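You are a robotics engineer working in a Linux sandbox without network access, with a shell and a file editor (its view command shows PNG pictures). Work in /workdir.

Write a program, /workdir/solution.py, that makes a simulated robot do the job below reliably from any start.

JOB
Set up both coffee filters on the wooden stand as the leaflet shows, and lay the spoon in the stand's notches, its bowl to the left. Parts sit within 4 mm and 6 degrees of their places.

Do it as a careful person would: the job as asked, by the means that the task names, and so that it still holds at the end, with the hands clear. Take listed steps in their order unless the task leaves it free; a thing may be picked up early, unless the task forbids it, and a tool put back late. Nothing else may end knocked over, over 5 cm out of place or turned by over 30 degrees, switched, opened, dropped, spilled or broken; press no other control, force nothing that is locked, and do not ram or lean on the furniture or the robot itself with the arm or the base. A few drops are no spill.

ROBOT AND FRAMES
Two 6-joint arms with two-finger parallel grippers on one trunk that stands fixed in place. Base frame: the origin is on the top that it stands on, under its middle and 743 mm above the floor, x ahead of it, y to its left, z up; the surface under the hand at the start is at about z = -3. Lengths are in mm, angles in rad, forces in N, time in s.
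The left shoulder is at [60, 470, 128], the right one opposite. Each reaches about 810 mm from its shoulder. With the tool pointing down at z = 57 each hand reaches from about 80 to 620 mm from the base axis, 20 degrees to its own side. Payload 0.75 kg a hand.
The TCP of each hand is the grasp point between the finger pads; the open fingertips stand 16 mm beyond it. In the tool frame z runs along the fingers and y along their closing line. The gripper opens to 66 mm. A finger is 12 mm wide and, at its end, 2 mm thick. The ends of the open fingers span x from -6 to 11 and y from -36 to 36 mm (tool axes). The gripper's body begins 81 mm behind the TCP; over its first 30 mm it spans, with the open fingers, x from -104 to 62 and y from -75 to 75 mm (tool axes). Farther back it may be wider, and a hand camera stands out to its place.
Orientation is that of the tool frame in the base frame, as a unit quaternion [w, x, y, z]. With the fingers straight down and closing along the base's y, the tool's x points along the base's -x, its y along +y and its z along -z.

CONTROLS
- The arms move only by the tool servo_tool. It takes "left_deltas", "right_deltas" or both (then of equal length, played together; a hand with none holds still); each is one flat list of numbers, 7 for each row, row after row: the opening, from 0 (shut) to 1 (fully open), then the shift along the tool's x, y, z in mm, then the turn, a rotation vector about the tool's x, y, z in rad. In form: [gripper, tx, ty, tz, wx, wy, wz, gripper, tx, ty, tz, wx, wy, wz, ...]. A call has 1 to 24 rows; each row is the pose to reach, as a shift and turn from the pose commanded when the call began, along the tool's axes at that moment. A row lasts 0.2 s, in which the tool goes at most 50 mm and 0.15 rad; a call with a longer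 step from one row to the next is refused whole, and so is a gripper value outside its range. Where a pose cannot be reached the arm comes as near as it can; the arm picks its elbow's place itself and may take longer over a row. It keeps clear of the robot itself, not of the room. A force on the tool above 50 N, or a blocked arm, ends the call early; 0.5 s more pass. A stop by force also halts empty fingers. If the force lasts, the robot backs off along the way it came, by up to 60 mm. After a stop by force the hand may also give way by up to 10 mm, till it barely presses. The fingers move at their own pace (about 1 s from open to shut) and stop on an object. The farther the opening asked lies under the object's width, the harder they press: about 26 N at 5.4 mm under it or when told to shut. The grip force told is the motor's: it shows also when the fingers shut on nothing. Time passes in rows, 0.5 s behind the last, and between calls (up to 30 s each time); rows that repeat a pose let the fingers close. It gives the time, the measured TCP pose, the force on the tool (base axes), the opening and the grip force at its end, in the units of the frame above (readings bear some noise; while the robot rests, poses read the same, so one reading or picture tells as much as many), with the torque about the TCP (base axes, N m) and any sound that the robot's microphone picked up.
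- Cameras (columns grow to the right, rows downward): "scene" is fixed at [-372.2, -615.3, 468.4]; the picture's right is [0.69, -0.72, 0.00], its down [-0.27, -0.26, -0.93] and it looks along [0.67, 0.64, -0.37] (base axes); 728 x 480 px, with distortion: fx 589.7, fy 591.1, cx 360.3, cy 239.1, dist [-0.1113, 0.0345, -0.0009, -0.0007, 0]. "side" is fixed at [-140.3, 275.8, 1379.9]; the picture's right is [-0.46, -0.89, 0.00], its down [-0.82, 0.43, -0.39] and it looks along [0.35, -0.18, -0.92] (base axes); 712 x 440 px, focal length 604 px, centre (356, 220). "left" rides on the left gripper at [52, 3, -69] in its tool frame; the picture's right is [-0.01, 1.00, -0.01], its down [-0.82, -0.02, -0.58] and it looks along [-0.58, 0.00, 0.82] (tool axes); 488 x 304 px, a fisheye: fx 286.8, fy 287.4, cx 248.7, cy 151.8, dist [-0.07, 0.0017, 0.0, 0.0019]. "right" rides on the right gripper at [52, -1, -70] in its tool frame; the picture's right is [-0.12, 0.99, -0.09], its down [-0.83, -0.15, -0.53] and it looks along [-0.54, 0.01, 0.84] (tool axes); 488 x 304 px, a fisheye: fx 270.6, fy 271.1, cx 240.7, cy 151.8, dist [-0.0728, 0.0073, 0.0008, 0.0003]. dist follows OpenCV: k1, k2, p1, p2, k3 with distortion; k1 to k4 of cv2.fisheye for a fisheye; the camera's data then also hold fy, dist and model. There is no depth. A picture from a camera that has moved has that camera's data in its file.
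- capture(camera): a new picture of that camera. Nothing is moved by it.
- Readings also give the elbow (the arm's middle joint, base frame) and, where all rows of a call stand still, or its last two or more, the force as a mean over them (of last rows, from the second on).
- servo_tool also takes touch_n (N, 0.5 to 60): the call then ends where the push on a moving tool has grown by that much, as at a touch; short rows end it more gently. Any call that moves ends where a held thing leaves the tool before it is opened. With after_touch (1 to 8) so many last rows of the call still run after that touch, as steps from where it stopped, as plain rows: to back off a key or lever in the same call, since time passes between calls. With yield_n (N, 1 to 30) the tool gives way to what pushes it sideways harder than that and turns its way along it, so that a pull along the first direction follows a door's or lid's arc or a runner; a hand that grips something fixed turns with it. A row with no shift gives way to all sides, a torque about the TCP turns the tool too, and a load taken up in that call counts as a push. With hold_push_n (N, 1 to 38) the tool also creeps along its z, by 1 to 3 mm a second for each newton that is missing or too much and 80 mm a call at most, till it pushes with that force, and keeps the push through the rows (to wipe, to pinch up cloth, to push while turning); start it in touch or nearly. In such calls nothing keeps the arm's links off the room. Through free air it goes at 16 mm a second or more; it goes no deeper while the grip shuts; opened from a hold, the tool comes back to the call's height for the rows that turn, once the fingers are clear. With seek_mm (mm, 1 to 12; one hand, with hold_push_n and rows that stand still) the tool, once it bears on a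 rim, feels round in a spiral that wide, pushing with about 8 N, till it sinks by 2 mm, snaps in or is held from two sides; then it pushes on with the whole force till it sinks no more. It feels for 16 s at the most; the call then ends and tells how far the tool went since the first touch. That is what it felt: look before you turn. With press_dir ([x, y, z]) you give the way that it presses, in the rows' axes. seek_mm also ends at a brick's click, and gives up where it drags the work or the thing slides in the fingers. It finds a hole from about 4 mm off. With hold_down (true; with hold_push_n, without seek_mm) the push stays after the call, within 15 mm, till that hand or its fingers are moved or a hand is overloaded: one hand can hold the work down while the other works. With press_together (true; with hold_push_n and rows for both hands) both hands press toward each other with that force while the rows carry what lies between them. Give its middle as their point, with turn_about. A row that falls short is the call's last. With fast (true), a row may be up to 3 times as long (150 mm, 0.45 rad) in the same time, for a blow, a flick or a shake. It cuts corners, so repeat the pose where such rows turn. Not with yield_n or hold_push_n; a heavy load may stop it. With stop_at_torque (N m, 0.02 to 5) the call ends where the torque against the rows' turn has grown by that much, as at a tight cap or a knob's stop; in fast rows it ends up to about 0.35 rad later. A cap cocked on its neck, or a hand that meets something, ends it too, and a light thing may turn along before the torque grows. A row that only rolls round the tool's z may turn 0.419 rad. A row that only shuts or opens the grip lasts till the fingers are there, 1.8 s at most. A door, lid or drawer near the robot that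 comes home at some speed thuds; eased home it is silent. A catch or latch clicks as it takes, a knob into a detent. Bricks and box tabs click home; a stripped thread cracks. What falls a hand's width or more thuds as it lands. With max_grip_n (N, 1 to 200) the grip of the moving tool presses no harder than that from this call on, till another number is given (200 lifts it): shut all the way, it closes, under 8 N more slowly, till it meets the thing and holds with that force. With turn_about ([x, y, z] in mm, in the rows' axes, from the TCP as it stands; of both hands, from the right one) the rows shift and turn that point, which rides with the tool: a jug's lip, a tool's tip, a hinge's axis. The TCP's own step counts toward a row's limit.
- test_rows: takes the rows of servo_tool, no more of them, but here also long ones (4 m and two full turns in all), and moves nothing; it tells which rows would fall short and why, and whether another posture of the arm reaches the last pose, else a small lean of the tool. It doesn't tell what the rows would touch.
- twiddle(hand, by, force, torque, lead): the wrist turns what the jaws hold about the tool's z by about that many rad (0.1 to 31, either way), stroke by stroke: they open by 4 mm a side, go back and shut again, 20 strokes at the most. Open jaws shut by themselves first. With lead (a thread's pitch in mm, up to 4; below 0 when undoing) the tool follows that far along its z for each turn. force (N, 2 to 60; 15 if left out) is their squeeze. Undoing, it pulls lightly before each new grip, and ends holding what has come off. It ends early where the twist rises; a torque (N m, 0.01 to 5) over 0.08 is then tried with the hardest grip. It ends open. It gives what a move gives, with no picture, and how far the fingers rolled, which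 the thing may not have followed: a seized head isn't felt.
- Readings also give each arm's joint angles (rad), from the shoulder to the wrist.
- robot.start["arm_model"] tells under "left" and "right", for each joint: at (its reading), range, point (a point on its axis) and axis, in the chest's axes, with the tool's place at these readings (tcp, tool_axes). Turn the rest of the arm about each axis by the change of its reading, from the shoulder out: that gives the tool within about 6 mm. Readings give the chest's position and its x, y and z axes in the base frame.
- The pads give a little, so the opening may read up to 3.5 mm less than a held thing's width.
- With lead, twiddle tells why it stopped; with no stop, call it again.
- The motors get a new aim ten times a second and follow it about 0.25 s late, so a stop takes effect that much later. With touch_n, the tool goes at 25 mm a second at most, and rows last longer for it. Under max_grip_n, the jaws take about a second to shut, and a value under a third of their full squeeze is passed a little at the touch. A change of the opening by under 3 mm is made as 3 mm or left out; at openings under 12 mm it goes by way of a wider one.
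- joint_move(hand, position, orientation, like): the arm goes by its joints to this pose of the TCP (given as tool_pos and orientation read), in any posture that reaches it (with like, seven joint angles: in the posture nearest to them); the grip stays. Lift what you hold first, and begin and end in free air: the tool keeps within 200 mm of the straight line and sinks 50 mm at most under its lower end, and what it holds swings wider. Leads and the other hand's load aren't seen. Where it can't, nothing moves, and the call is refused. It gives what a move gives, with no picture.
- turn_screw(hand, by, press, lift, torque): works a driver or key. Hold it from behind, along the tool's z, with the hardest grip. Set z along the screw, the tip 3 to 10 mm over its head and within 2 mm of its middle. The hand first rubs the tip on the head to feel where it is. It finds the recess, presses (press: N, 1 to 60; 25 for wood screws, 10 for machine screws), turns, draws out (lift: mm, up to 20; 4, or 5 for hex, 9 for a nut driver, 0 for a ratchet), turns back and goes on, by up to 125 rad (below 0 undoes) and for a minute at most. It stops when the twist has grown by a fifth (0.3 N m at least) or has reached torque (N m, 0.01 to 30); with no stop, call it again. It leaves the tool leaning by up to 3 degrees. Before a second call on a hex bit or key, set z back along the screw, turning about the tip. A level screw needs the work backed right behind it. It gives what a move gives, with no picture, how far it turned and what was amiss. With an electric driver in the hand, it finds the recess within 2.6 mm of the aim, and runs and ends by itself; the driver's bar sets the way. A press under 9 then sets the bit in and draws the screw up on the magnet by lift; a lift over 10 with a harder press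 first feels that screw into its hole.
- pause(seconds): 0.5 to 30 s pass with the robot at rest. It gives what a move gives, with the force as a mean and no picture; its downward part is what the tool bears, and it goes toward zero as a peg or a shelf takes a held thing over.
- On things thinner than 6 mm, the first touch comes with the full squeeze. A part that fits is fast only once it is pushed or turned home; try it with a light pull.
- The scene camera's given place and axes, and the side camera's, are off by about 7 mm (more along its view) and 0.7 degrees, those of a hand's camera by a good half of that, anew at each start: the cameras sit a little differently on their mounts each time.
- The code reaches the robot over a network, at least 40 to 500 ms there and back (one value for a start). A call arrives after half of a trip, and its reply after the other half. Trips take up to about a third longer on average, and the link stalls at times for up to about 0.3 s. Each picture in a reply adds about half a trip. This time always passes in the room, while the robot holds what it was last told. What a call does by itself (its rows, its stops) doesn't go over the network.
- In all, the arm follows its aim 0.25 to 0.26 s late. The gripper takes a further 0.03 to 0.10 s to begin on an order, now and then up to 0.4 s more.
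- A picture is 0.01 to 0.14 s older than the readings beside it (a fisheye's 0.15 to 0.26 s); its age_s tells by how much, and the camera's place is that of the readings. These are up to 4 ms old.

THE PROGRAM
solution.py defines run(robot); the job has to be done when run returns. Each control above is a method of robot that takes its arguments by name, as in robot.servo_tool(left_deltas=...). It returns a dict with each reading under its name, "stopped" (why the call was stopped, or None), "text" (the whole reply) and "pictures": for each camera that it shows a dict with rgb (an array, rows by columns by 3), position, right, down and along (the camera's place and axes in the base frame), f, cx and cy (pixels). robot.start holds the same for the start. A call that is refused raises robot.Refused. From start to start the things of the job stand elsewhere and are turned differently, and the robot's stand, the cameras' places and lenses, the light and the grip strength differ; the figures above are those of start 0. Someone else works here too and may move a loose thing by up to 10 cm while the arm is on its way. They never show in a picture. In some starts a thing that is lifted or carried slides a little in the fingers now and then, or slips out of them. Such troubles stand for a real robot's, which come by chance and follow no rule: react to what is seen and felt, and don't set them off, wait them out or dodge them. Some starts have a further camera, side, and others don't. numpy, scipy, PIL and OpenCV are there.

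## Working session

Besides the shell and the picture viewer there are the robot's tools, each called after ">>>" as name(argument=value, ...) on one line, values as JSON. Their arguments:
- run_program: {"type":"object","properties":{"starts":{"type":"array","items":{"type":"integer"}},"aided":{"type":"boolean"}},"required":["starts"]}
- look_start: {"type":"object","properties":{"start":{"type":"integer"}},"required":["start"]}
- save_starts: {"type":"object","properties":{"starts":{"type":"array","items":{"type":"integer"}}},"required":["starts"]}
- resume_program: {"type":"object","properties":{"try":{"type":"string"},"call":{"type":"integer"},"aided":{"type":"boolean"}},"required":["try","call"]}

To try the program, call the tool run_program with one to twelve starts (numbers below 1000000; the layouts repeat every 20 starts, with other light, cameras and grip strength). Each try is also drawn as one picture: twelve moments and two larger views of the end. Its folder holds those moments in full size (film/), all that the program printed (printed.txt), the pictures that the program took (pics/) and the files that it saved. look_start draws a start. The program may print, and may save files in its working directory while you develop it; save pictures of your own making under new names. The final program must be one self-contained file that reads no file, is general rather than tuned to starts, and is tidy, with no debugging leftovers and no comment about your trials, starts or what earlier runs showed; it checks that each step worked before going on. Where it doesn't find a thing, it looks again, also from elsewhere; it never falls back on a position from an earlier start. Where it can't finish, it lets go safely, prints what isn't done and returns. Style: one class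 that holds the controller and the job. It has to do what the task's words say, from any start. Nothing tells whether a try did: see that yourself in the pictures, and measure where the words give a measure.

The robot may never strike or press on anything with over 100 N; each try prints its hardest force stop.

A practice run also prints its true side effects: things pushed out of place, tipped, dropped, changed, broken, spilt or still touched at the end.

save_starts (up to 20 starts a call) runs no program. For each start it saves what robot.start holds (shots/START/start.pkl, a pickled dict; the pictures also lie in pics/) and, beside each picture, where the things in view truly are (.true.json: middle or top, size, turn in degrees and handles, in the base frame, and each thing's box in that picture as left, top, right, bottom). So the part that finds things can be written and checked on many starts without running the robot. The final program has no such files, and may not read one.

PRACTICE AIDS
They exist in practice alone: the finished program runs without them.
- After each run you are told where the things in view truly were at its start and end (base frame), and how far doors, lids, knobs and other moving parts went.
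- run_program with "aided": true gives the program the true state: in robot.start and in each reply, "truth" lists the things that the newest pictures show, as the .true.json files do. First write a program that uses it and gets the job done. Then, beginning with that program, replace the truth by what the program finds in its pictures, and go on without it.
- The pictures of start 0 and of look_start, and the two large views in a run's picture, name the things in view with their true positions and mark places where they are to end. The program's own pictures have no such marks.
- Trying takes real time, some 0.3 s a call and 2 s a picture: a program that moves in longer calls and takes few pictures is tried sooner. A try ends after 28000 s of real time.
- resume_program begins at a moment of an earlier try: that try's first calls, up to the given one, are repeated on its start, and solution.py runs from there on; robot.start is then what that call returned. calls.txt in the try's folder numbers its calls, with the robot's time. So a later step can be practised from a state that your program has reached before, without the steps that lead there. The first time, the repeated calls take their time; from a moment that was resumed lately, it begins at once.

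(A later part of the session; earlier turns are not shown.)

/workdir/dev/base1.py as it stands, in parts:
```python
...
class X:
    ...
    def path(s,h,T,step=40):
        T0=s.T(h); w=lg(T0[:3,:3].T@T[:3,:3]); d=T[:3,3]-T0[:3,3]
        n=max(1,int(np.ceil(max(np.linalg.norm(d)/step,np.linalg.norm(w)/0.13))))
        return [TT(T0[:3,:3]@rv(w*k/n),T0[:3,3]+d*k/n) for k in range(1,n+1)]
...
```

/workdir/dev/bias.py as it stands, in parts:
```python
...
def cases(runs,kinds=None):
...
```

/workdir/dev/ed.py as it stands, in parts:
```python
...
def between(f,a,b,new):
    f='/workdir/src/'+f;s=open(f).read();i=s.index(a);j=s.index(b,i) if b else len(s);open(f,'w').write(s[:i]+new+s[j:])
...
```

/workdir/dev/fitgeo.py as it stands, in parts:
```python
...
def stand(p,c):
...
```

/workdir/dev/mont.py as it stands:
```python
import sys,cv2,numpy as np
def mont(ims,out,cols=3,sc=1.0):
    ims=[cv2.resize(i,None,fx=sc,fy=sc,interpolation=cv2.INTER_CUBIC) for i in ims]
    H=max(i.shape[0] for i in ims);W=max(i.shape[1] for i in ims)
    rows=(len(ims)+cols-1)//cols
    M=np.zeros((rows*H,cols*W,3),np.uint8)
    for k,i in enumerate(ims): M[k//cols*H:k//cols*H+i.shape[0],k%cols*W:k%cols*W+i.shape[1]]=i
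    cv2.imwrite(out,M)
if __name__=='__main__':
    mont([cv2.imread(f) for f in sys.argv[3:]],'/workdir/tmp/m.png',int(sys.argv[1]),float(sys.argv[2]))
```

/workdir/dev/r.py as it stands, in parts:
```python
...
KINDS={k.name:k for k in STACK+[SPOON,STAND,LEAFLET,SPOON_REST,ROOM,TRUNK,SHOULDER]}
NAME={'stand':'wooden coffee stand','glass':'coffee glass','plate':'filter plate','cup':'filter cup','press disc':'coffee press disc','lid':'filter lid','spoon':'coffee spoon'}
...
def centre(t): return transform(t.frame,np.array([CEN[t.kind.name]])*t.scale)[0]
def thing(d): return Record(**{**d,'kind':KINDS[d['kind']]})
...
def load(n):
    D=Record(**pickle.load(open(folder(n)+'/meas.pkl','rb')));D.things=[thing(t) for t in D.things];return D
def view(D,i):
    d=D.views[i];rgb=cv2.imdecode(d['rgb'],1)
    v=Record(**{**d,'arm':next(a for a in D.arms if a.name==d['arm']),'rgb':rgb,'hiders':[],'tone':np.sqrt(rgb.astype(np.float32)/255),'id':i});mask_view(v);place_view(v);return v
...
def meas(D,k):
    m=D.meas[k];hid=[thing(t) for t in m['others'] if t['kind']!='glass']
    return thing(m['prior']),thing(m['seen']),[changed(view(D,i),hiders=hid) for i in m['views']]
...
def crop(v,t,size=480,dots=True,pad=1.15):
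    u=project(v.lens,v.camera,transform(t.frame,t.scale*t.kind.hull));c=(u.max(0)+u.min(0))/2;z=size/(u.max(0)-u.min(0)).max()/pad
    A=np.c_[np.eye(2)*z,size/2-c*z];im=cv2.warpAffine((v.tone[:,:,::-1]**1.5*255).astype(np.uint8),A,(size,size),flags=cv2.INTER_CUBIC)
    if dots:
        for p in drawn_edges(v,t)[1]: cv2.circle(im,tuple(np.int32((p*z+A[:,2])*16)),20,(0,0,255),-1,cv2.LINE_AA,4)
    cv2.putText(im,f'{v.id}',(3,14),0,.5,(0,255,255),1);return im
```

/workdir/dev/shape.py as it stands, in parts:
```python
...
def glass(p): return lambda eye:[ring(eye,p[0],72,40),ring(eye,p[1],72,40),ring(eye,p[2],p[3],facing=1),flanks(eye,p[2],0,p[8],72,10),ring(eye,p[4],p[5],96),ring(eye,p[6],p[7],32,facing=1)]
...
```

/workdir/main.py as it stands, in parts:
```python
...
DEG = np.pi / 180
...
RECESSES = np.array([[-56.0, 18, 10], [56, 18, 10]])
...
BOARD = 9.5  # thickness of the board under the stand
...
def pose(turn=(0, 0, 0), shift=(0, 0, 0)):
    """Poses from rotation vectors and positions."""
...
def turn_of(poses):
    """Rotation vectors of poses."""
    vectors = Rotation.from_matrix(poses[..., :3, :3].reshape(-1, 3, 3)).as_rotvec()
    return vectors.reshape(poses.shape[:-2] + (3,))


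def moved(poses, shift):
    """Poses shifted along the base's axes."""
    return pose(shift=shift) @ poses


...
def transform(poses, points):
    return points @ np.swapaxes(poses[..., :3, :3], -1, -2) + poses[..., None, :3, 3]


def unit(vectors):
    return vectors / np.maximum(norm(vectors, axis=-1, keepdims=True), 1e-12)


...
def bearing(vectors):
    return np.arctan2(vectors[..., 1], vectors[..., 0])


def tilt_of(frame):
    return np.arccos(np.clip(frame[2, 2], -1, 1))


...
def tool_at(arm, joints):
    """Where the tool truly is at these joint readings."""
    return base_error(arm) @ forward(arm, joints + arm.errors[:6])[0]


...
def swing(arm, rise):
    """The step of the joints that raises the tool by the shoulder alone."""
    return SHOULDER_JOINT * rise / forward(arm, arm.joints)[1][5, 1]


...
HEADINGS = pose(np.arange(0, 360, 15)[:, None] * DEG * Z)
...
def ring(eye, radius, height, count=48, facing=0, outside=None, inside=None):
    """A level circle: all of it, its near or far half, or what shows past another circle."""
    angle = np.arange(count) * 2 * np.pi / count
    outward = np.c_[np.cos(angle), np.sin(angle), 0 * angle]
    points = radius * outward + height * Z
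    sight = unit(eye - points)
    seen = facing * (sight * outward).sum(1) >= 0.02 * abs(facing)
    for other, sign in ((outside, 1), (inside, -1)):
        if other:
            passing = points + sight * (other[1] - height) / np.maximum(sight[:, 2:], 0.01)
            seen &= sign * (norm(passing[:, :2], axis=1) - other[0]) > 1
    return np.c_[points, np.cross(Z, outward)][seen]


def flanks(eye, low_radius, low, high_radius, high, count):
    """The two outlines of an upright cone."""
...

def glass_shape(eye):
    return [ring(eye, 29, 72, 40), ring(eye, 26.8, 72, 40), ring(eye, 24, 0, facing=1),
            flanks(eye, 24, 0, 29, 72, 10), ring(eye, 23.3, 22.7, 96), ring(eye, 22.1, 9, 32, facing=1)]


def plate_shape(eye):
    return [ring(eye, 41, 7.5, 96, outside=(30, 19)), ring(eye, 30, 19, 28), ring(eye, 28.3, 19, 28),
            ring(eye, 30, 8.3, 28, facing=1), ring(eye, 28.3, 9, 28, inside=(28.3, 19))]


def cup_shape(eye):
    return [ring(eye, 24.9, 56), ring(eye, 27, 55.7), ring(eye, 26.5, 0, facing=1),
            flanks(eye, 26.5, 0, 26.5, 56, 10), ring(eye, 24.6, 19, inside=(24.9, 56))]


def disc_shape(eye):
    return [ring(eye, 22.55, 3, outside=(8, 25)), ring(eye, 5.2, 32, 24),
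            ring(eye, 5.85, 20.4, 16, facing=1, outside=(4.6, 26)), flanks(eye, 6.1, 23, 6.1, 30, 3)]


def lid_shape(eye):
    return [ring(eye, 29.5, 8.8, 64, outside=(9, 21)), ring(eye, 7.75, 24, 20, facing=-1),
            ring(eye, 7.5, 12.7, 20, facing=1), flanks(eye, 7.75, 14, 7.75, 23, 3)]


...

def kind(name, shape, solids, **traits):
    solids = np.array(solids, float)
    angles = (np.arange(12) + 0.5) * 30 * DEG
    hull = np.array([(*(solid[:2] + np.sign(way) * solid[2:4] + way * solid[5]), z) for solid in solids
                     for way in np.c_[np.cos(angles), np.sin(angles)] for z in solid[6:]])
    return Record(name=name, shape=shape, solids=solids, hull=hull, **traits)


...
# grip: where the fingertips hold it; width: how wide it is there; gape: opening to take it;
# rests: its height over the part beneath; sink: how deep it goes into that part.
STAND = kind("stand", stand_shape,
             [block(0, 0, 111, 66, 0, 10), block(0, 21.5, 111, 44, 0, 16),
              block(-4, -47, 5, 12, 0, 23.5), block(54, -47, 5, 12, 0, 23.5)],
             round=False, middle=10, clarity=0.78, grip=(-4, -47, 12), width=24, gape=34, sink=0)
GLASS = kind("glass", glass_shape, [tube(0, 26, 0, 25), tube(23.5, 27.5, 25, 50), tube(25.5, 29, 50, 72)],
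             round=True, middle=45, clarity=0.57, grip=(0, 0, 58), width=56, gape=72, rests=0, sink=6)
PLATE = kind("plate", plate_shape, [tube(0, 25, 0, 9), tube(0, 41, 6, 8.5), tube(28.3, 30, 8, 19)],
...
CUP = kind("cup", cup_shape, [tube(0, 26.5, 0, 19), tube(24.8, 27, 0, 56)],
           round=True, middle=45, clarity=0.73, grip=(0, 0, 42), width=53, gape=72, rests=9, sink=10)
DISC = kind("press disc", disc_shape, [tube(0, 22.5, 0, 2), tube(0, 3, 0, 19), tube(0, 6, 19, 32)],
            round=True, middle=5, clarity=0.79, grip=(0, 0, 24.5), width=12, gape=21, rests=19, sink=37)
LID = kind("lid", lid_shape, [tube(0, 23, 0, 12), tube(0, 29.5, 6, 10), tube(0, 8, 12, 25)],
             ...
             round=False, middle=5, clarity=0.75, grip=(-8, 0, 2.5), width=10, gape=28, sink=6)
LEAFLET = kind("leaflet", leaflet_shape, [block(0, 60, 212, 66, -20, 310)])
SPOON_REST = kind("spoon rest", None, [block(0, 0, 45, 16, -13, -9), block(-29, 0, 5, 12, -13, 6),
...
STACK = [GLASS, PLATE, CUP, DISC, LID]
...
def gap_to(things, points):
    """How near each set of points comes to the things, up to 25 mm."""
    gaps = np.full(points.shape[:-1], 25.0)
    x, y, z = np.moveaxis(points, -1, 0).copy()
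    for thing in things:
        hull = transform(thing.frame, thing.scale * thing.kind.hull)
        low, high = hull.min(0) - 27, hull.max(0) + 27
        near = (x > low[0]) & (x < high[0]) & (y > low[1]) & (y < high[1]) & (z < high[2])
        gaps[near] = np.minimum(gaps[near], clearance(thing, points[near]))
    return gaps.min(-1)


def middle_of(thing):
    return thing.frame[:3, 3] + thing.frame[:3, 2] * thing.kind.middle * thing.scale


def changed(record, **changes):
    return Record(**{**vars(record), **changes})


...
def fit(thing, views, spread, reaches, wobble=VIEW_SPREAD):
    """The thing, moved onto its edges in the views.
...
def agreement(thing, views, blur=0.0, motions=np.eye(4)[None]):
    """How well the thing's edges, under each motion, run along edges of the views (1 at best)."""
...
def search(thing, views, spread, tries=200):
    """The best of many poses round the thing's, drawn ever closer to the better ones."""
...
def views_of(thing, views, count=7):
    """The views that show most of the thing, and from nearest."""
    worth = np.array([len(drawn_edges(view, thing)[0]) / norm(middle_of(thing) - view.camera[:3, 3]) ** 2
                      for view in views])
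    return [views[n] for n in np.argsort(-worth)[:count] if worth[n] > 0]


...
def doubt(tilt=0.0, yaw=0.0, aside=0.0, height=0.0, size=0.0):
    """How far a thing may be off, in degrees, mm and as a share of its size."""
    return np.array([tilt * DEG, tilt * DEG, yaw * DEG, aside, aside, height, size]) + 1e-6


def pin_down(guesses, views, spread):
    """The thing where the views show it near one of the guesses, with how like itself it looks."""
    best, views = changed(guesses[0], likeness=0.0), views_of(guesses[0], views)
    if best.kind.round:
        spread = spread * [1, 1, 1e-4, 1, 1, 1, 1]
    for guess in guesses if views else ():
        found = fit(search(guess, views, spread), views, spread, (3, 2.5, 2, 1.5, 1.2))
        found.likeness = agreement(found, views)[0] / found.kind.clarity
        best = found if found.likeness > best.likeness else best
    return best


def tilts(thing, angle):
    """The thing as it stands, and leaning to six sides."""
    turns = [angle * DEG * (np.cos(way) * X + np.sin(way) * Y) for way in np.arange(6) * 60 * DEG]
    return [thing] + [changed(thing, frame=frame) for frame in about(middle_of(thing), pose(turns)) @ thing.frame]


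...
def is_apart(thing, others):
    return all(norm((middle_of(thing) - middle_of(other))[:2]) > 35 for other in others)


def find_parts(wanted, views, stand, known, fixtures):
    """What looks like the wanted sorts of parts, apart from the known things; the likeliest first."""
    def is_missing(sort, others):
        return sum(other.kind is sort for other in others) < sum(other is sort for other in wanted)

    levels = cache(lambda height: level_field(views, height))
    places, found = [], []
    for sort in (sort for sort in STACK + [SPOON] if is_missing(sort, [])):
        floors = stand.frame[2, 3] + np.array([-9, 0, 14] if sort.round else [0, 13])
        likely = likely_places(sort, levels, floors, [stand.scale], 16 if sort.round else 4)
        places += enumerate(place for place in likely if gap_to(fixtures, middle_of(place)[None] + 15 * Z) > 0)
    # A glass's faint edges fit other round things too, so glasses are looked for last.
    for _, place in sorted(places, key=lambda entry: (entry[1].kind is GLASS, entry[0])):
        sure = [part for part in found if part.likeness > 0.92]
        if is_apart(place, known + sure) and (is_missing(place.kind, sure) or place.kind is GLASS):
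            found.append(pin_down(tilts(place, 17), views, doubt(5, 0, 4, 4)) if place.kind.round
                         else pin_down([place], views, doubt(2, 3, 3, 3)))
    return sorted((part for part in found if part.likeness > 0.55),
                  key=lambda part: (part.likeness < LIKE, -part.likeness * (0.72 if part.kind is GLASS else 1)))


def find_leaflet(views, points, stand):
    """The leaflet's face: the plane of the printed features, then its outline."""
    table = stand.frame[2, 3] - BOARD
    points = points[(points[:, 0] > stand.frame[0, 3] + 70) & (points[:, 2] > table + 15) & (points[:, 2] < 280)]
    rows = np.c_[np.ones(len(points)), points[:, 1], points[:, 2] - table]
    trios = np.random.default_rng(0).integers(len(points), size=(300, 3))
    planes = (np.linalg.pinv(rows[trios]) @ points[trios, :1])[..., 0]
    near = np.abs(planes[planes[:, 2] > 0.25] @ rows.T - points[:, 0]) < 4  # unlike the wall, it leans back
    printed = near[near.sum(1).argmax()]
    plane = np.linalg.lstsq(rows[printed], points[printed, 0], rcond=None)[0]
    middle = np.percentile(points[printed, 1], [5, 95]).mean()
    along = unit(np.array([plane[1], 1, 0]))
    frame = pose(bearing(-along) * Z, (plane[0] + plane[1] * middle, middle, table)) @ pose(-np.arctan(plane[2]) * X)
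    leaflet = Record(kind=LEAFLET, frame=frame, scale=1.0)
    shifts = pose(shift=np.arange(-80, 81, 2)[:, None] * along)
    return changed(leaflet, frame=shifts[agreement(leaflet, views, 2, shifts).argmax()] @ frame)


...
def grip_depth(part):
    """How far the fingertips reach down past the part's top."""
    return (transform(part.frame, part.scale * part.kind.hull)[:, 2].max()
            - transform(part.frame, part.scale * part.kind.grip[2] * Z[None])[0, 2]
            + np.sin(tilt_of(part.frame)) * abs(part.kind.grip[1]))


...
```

View /workdir/tmp/m.png

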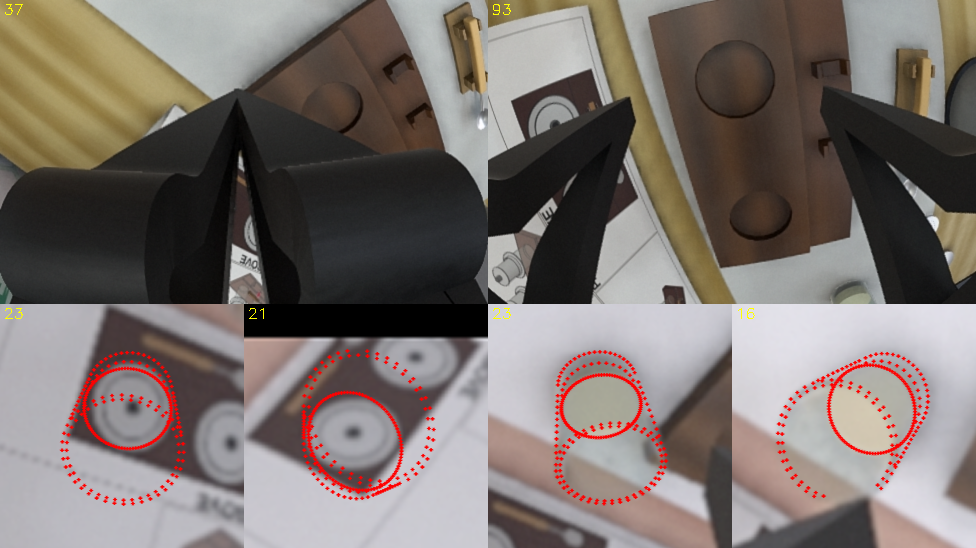

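```bash
cd /workdir
./lg 29_50 | awk '/PICK cup/{f=1} f' | grep -E "PICK|LOWERED|DONE|FAIL|STOP|placed" | cut -c1-84 | sed 's/placed off \[[^]]*\]//' | head -36; cd dev; cat > gl.py <<'E'
from r import *
RIM=changed(GLASS,shape=lambda e:glass_shape(e)[:2]);T=[];Fa=[];Cl=[]
for n in sys.argv[1:]:
    D=load(n);V=[view(D,i) for i in range(32)];st=thing(next(m for m in D.meas if m['prior']['kind']=='stand')['prior'])
    fx=[t for t in D.things if t.kind.name in('trunk','shoulder','leaflet')]
    for p in find_parts([GLASS]*2,V,st,[],fx):
        ok=any(norm(centre(p)-t['centre'])<18 for t in D.start if t['name']==NAME['glass']);other=any(norm((centre(p)-t['centre'])[:2])<35 for t in D.start if t['name'] in NAME.values())
        if ok or not other: (T if ok else Fa).append((round(float(agreement(changed(p,kind=RIM),views_of(p,V))[0]),2),round(float(p.likeness),2)))
print('true',sorted(T)[:7],len(T));print('false',sorted(Fa)[-5:],sorted(Fa,key=lambda x:x[1])[-4:],len(Fa))
E
(python3 gl.py 29_38 29_44 29_28 27_21 27_23 27_25 > ../tmp/f1.txt & python3 gl.py 27_27 27_30 26_17 26_18 26_19 29_20 > ../tmp/f2.txt; wait); cat ../tmp/f1.txt ../tmp/f2.txt
```

```text
409 PICK cup right [249.4 -234.5 4.6] tilt 2 polar [51.5 301.7 59.8 8.2 -1.7 -8.5]
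457 LOWERED cup [-0.6 -0.6 1.5] tilt 3.0
460  polar [44.6 502. 175.3 9.6 0.8 -8.1]
467 DONE cup [56. 17.1 86.] tilt 1.8 calls 58
467 PICK cup left [324.6 167.7 5.] tilt 0 polar [-48.8 397.1 60.7 3.8 0.1 -27.8]
524 LOWERED cup [-1.9 1. 0.4] tilt 2.5
574 LOWERED cup [1. -0.1 -0.3] tilt 0.4
577  polar [-52.6 602.4 176.8 1.9 -0.3 -32.4]
585 FAIL set_up the cup does not sit right
603 PICK cup right [432.9 -15.6 81.9] tilt 1 polar [50.6 583.7 137.6 3.2 -0.1 -27.3]
648 LOWERED cup [1.1 0.1 0.4] tilt 1.4
651  polar [51.1 581.2 178.2 4.4 -3.1 -29.4]
659 FAIL set_up the cup does not sit right
675 PICK cup right [422.7 -17. 86.3] tilt 6 polar [51.1 581.2 142.1 2.1 2.3 -22.3]
729 LOWERED cup [0.8 -1.3 1.3] tilt 0.3
757 LOWERED cup [-0.1 -0.1 1.6] tilt 0.9
760  polar [51.1 579.7 173.1 3.1 0.8 -29.7]
768 DONE cup [-56.1 17.9 85.1] tilt 0.5 calls 93
768 PICK disc right [381.5 95.2 5.9] tilt 0 polar [60.6 640.6 42.6 163.9 -0.4 28.]
840 LOWERED disc [0.5 0.6 3.2] tilt 1.3
844  polar [45.1 486.3 170. 155.9 -3.3 30.4]
851 FAIL set_up the disc does not sit right
867 PICK disc right [415.4 -119.1 102.9] tilt 1 polar [44.6 501.9 141.5 -5.7 0.3 -1.
932 LOWERED disc [-0.7 0.5 0.2] tilt 1.6
935  polar [44.6 506.4 166.9 -5.5 -0.2 -0.5]
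942 FAIL set_up the disc does not sit right
965 DONE disc [55.2 20.5 103.9] tilt 0.6 calls 7
965 PICK disc left [129.9 224. -3.] tilt 0 polar [-74.8 266.8 32.7 -14.9 -0.1 34.8]
1035 LOWERED disc [0.3 1. 5.] tilt 1.8
1039  polar [-53.2 591.5 167.9 -147. 1.1 32.2]
1047 FAIL set_up the disc does not sit right
1155 FAIL set_up the disc does not sit right
true [(0.36, 0.8), (0.36, 0.82), (0.37, 0.85), (0.38, 0.87), (0.49, 1.14), (0.51, 1.01), (0.52, 1.03)] 12
false [(0.14, 0.63), (0.15, 0.61), (0.16, 0.83), (0.18, 0.59), (0.22, 0.83)] [(0.04, 0.73), (0.07, 0.82), (0.22, 0.83), (0.16, 0.83)] 16
true [(0.26, 0.96), (0.39, 0.93), (0.4, 0.92), (0.4, 1.04), (0.43, 1.19), (0.44, 0.91), (0.48, 0.97)] 12
false [(0.13, 0.71), (0.14, 0.6), (0.14, 0.89), (0.15, 0.62), (0.15, 0.62)] [(0.15, 0.62), (0.13, 0.71), (0.11, 0.82), (0.14, 0.89)] 13
```

```bash
cd /workdir/dev; cat > vf.py <<'E'
from bias import *
runs=[f[14:17]+'_'+f.split('start')[-1] for n in sys.argv[1:] for f in sorted(glob.glob(f'/workdir/runs/{int(n):03d}_*'))]
for n,D,k,m,t,B in cases([r for r in runs if r not in('027_30','029_44','027_20')],['glass','plate','cup','lid','press disc']):
    if m['held'] or len(m['views'])<2: continue
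    st=thing(m['others'][0]);s=thing(m['seen']);e=centre(s);rec=min(transform(st.frame,st.scale*RECESSES),key=lambda p:norm(p-e))
    if not np.allclose(m['spread'],doubt(3,3,2,2)): continue
    if norm((middle_of(s)-rec)[:2])>2.2 or tilt_of(s.frame)>4.5*DEG or norm((t-rec)[:2])>2.8:
        V=[D.views[i] for i in m['views']];arm=next(a for a in D.arms if a.name==V[0]['arm']);C=[(tool_at(arm,v['joints'])@arm.mount)[:3,3]-e for v in V]
        Rz=pose(bearing(rec-arm.points[1])*Z)[:3,:3]
        print(n[1:],k,s.kind.name[-5:],'seen',((middle_of(s)-rec)@Rz)[:2],f't{tilt_of(s.frame)/DEG:.0f} true',((t-rec)@Rz)[:2],f'r{norm((rec-arm.points[1])[:2]):.0f} L{s.likeness:.2f} sep{norm(unit(C[0])-unit(C[1]))/DEG:.0f}')
E
python3 vf.py 26 27 29 | sed 's/  */ /g;s/\[ /[/g'
```

```text
26_11 37 cup seen [2. 0.2] t0 true [2.9 1. ] r552 L1.12 sep36
26_11 61 disc seen [2.4 1.5] t0 true [3.4 1.8] r552 L1.14 sep37
26_11 64 cup seen [1.9 -0. ] t0 true [2.9 1. ] r552 L1.15 sep37
26_11 73 disc seen [2.5 -0.1] t1 true [2.9 1. ] r552 L1.12 sep48
26_11 90 lid seen [-1.7 -1.5] t1 true [-0.6 -2.2] r591 L0.95 sep43
26_12 58 cup seen [2. 0.8] t1 true [3.1 0.7] r607 L1.05 sep35
26_12 103 lid seen [0. 2.2] t0 true [-0.8 2.1] r570 L0.92 sep46
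26_14 56 disc seen [2.1 -1. ] t0 true [1.6 -0.7] r471 L0.95 sep49
26_16 53 cup seen [-1. -0.5] t0 true [-2.5 -1.3] r558 L0.90 sep30
26_17 42 cup seen [-2.2 -1.1] t1 true [-2.2 -1.1] r549 L0.97 sep34
26_17 46 cup seen [1.7 -1.8] t1 true [1.8 -1.8] r616 L0.99 sep38
26_17 89 lid seen [2. -1.3] t0 true [1.5 -0.4] r615 L0.84 sep49
26_18 35 plate seen [-2.1 0.9] t1 true [-2.3 -0. ] r505 L1.08 sep45
26_18 68 disc seen [2.4 -0.8] t0 true [2.2 0. ] r555 L1.12 sep38
26_19 40 cup seen [-4.9 1. ] t5 true [-1.7 -0.8] r574 L0.96 sep44
26_19 79 cup seen [-3.1 -0. ] t1 true [-1.6 -0.8] r575 L1.03 sep43
26_19 82 cup seen [-3.5 -0.1] t2 true [-1.6 -0.8] r575 L1.03 sep42
26_19 85 cup seen [-3.3 -0.2] t2 true [-1.6 -0.8] r574 L0.97 sep42
26_19 88 cup seen [-3.4 -0. ] t2 true [-1.6 -0.8] r574 L0.99 sep43
26_19 91 cup seen [-3.4 -0.2] t2 true [-1.6 -0.8] r575 L1.01 sep43
26_19 97 cup seen [-4. 0.1] t2 true [-1.6 -0.8] r575 L1.00 sep43
26_2 7 glass seen [2.5 0.1] t0 true [2. 0.2] r531 L1.42 sep43
26_2 50 disc seen [2. -1.6] t0 true [2.4 -1.1] r564 L1.08 sep49
26_2 83 lid seen [-1.4 2.2] t0 true [-0.8 1. ] r611 L0.87 sep51
27_23 47 cup seen [-2.2 -0.6] t0 true [-0.7 -0.5] r532 L1.03 sep42
27_23 51 cup seen [-2.3 -0.3] t0 true [-0.7 -0.5] r532 L0.97 sep41
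27_23 55 cup seen [-2.2 -0.4] t0 true [-0.7 -0.5] r532 L1.00 sep40
27_23 64 disc seen [-1.4 -2. ] t1 true [-0.8 -1.9] r532 L1.09 sep57
27_23 67 cup seen [-2.3 -1. ] t0 true [-1.5 -1.2] r533 L1.03 sep41
27_23 73 disc seen [-2.4 -0.2] t0 true [-1.5 -1.2] r533 L1.05 sep48
27_23 76 cup seen [-2.2 -0.2] t1 true [-1.5 -1.2] r532 L1.09 sep40
27_23 77 disc seen [-2.2 -0.2] t0 true [-1.5 -1.2] r532 L1.10 sep47
27_27 68 disc seen [0.8 -2.3] t0 true [2. -1.5] r533 L1.14 sep48
27_27 90 lid seen [-5.3 -3.2] t5 true [-6.6 -5.4] r523 L0.72 sep48
27_27 95 lid seen [-4.8 -3. ] t8 true [-6.6 -5.4] r523 L0.76 sep47
27_28 29 plate seen [-2.4 -0.8] t1 true [-2. -0.7] r482 L0.92 sep45
27_39 48 cup seen [-2.3 -0.4] t0 true [-2.2 -1.3] r482 L0.99 sep42
29_20 91 lid seen [-1.6 2. ] t2 true [-0.2 1.5] r584 L0.67 sep44
29_28 55 disc seen [2.9 -0.2] t0 true [3.7 -0.9] r482 L0.97 sep49
29_28 63 disc seen [1.5 2.4] t1 true [1.7 1.3] r482 L0.97 sep49
29_28 77 disc seen [0.2 -2.6] t2 true [0.4 -1.9] r624 L1.11 sep47
29_32 56 disc seen [2.3 0.9] t0 true [1.7 1.3] r486 L1.04 sep46
29_36 91 lid seen [1.1 2.3] t0 true [1.7 1.8] r604 L0.88 sep50
29_50 50 cup seen [4.1 3. ] t1 true [1.5 2.8] r608 L1.06 sep35
29_50 61 cup seen [-1.8 0.6] t6 true [-1. 0.3] r586 L0.92 sep44
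29_50 79 disc seen [-3.6 -0.7] t1 true [-3.6 -0.6] r503 L0.90 sep48
29_50 87 disc seen [2.3 -1.1] t1 true [2.1 -0.6] r503 L0.96 sep48
29_50 90 disc seen [2. -1.4] t1 true [2.1 -0.6] r503 L1.00 sep49
29_50 96 disc seen [-3.4 -1.2] t1 true [-3.7 -0.8] r608 L0.92 sep50
29_50 109 disc seen [0.1 3.5] t1 true [0.1 3.8] r587 L1.08 sep50
```

```bash
cd /workdir/dev; cat > vg.py <<'E'
from bias import *
runs=[f[14:17]+'_'+f.split('start')[-1] for n in sys.argv[1:] for f in sorted(glob.glob(f'/workdir/runs/{int(n):03d}_*'))]
HH=dict(zip([k.name for k in STACK],10+np.cumsum([k.rests for k in STACK])));R=defaultdict(list)
for n,D,k,m,t,B in cases([r for r in runs if r not in('027_30','029_44','027_20','029_38','027_28')],['glass','plate','cup','lid','press disc']):
    if m['held'] or len(m['views'])<2 or not np.allclose(m['spread'],doubt(3,3,2,2)): continue
    st=thing(m['others'][0]);p,s,vs=meas(D,k);z=st.frame[2,3]+st.scale*HH[s.kind.name]
    rec=min(transform(st.frame,st.scale*RECESSES),key=lambda p:norm(p-centre(s)))
    if norm((t-rec)[:2])>5: continue
    sight=sum(unit(v.camera[:3,3]-middle_of(s)) for v in vs);mid=middle_of(s);dz=mid[2]-z-s.scale*s.kind.middle
    a=fit(changed(s,frame=pose(shift=np.r_[mid[:2],z])),vs,doubt(.3,0,3,.4),(3,2,1.5,1.2))
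    b=fit(changed(s,frame=pose(shift=np.r_[mid[:2],z])),vs,doubt(.3,0,3,.4,.01),(3,2,1.5,1.2))
    R[s.kind.name].append(np.r_[[((x-t)@B)[0] for x in (mid,mid-sight*dz/sight[2],middle_of(a),middle_of(b))],dz,(agreement(b,vs)[0]/s.kind.clarity-s.likeness)*10])
print('free, slid, fixed, fixed+scale | dz, dlike*10')
for k in R: a=np.array(R[k]);print(k,len(a),'mean',a.mean(0),'sd',a.std(0),'max',np.abs(a).max(0))
E
python3 vg.py 26 27 29 | sed 's/  */ /g;s/\[ /[/g'
```

```text
free, slid, fixed, fixed+scale | dz, dlike*10
glass 57 mean [-0.1 -0.2 -0.1 -0.1 -0.7 -0.1] sd [0.5 0.6 0.5 0.6 0.5 0.3] max [1.3 1.7 1.4 1.4 1.9 1.1]
plate 66 mean [0.1 -0.1 0.1 0. -1.2 -0.1] sd [0.5 0.7 0.6 0.6 0.6 0.3] max [1.4 1.6 1.5 1.6 2.6 1.3]
cup 116 mean [-0.1 -0. -0.1 -0.1 0.3 -0.1] sd [0.9 0.9 0.9 0.9 0.7 0.3] max [3.4 2.5 3.3 3.4 3.3 1.6]
press disc 62 mean [-0.2 -0.2 -0.2 -0.2 0. 0.1] sd [0.6 0.7 0.7 0.7 0.5 0.3] max [1.5 1.5 1.5 1.5 1.2 0.8]
lid 93 mean [0. -0.1 0. 0. -0.5 -0.2] sd [0.8 0.9 0.8 0.8 0.7 0.3] max [2. 2.3 2. 2.1 2.2 1.9]
```

```bash
cd /workdir && cp -r src tmp/src_029 && cat > tmp/e.py <<'E'
import sys;sys.path.insert(0,'dev');from ed import *
between(F,'def glass_shape','def plate_shape','''def glass_shape(eye):
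    return [ring(eye, 29, 72, 40), ring(eye, 26.8, 72, 40), ring(eye, 24, 0, facing=eye[2] > 0),
            flanks(eye, 24, 0, 29, 72, 10), ring(eye, 23.3, 22.7, 96, facing=eye[2] < 23),
            ring(eye, 22.1, 9, 32, facing=eye[2] > 9)]


''')
between(F,'def cup_shape','def lid_shape','''def cup_shape(eye):
    inside = [ring(eye, 24.9, 56), ring(eye, 24.6, 19, inside=(24.9, 56))] if eye[2] > 56 else []
    return [ring(eye, 27, 55.7, facing=eye[2] < 56), ring(eye, 26.5, 0, facing=eye[2] > 0),
            flanks(eye, 26.5, 0, 26.5, 56, 10), *inside]


def disc_shape(eye):
    return [ring(eye, 22.55, 3, outside=(8, 25)), ring(eye, 5.2, 32, 24, facing=eye[2] < 32),
            ring(eye, 5.85, 20.4, 16, facing=1, outside=(4.6, 26)), flanks(eye, 6.1, 23, 6.1, 30, 3)]


''')
sub(F,'seen = facing * (sight * outward).sum(1) >= 0.02 * abs(facing)','seen = facing * (sight * outward).sum(1) >= 0.02 * bool(facing)')
sub(F,'def kind(name, shape, solids, **traits):','def kind(name, shape, solids, lies=None, **traits):')
sub(F,'solids=solids, hull=hull, **traits)','solids=solids, hull=hull, lies=lies, **traits)')
sub(F,'sink: how deep it goes into that part.','sink: how deep it goes into that part;\n# lies: its tilt in degrees once it has toppled.')
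sub(F,'rests=0, sink=6)','rests=0, sink=6, lies=86)')
sub(F,'rests=9, sink=10)','rests=9, sink=10, lies=90)')
sub(F,'gape=21, rests=19, sink=37)','gape=19, rests=19, sink=37, lies=119)')
sub(F,'LEAFLET = kind(','GLASS_RIM = Record(shape=lambda eye: glass_shape(eye)[:2])\nLEAFLET = kind(')
sub(F,'def middle_of(thing):','''def hull_of(thing):
    return transform(thing.frame, thing.scale * thing.kind.hull)


def is_toppled(thing):
    return tilt_of(thing.frame) > 55 * DEG


def middle_of(thing):''')
sub(F,'        hull = transform(thing.frame, thing.scale * thing.kind.hull)\n','        hull = hull_of(thing)\n')
sub(P,'return (transform(part.frame, part.scale * part.kind.hull)[:, 2].max()','return (hull_of(part)[:, 2].max()')
between(N,'    if best.kind.round:\n        spread','def tilts','''    for guess in guesses if views else ():
        found = fit(search(guess, views, spread), views, spread, (3, 2.5, 2, 1.5, 1.2))
        found.likeness = agreement(found, views)[0] / found.kind.clarity
        if found.kind is GLASS and len(views) > 1:  # without the rim, any circle would pass for the milk
            found.likeness = min(found.likeness, 2.6 * agreement(changed(found, kind=GLASS_RIM), views)[0])
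        best = found if found.likeness > best.likeness else best
    if best.kind.round:
        best.frame = best.frame @ pose(turn_of(inv(best.frame) @ guesses[0].frame) * Z)
    return best


''')
sub(N,'''def find_parts(wanted''','''def is_free(thing, fixtures):
    """Whether a part can lie there, unlike one that is printed on the leaflet."""
    return gap_to(fixtures, np.array([thing.frame[:3, 3], middle_of(thing)]) + 20 * Z) > 0


def find_parts(wanted''')
sub(N,'if gap_to(fixtures, middle_of(place)[None] + 15 * Z) > 0)','if is_free(place, fixtures))')
sub(N,'for part in found if part.likeness > 0.55),','for part in found if part.likeness > 0.55 and is_free(part, fixtures)),')
sub(N,'def find_leaflet(','''def find_toppled(sort, views, stand, known, fixtures):
    """What looks like a part of this sort lying on its side; the likeliest first."""
    lying = Record(kind=sort, frame=pose(sort.lies * DEG * X), scale=stand.scale)
    lowest = hull_of(lying)[:, 2].min() + BOARD / 2 - stand.frame[2, 3]
    frames = HEADINGS @ moved(lying.frame, -lowest * Z - hull_of(lying).mean(0) * Y)
    shifts, places = pose(shift=[(x, y, 0) for x, y in product(range(-24, 25, 8), repeat=2)]), []
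    for patch in product(range(-20, 600, 56), range(-560, 561, 56), [0]):
        guesses = [changed(lying, frame=frame) for frame in moved(frames, patch)]
        near = views_of(guesses[0], views, 4)
        scores = np.array([agreement(guess, near, 2.5, shifts) for guess in guesses]) * len(near)
        turn, shift = np.unravel_index(scores.argmax(), scores.shape)
        places.append(changed(lying, frame=shifts[shift] @ guesses[turn].frame, likeness=scores.max()))
    places = [place for place in places if is_apart(place, known) and is_free(place, fixtures)]
    find_toppled.info = places  #DEV
    found = [pin_down([place], views, doubt(4, 8, 5, 5))
             for place in sorted(places, key=lambda place: -place.likeness)[:12]]
    return sorted((part for part in found if part.likeness > 0.55), key=lambda part: -part.likeness)


def find_leaflet(''')
E
python3 tmp/e.py && ./mk dev/log.py && cd dev && cat > tp.py <<'E'
from r import *
n,kind,a,b=sys.argv[1:5]
D=load(n);V=[view(D,i) for i in range(int(a),int(b))];st=next(t for t in D.things if t.kind is STAND);fx=[t for t in D.things if t.kind.name in('trunk','shoulder','leaflet','table and wall')]
print({(tuple(t['centre']),t['tilt']) for v in V for t in v.truth if t['name']==NAME[kind] and t['tilt']>40})
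known=[thing(t) for t in next((m for m in D.meas if m['views'][-1]>=int(a)),D.meas[-1])['others'] if t['kind'] not in('stand',kind)]
t0=time.time();P=find_toppled(KINDS[kind],V,st,known,fx);print(f'{time.time()-t0:.0f}s first',[(centre(p).round().astype(int)[:2].tolist(),round(float(p.likeness),2)) for p in sorted(find_toppled.info,key=lambda p:-p.likeness)[:4]])
print([(centre(p).round().astype(int).tolist(),round(tilt_of(p.frame)/DEG),round(float(p.likeness),2)) for p in P[:4]])
if P: mont([crop(v,P[0],240,pad=1.4,dots=k%2) for k,v in enumerate(views_of(P[0],V)[:4])],'/workdir/tmp/m.png',4)
E
python3 tp.py 29_44 glass 38 43; python3 tp.py 29_44 glass 45 77; python3 -c "
from r import *
print([t['size'] for n in ('29_44','29_38','29_22') for t in load(n).start if 'board' in t['name']])"
```

```text
{((187.0, -256.0, 33.0), 87)}
22s first [([188, 209], 1.23), ([331, -56], 0.91), ([187, -271], 0.9), ([315, -24], 0.9)]
[([185, 226, 16], 80, 0.84), ([319, -16, 11], 84, 0.58)]
{((187.0, -256.0, 33.0), 87)}
56s first [([203, -480], 0.94), ([339, -296], 0.91), ([579, 569], 0.87), ([525, 583], 0.86)]
[]
[[646.0, 261.0, 9.0], [699.0, 263.0, 10.0], [649.0, 264.0, 10.0]]
```

View /workdir/tmp/m.png

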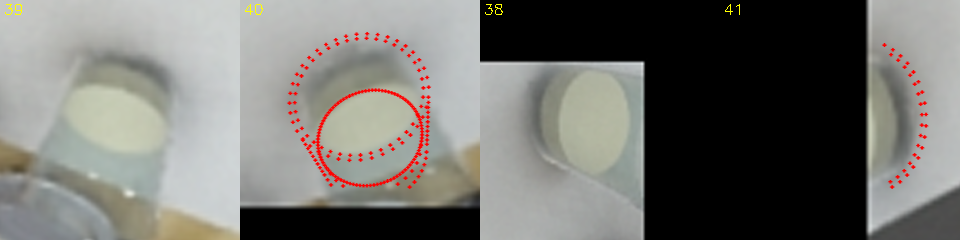

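```bash
cd /workdir && wc -l src/*.py && cat mk
```

```text
   59 src/10_head.py
  239 src/20_geo.py
  268 src/30_fit.py
  181 src/35_find.py
  108 src/40_cal.py
  186 src/50_plan.py
  464 src/70_ctl.py
 1505 total
#!/bin/bash
# ./mk [hook files] : builds main.py (with #DEV lines), final.py (without) and solution.py (main + hooks, or final)
cd /workdir; cat src/*.py > main.py; grep -v '#DEV' main.py > final.py
if [ $# -gt 0 ]; then cat main.py "$@" > solution.py; else cp final.py solution.py; fi
python3 -c "import ast;ast.parse(open('solution.py').read());ast.parse(open('final.py').read())"
```

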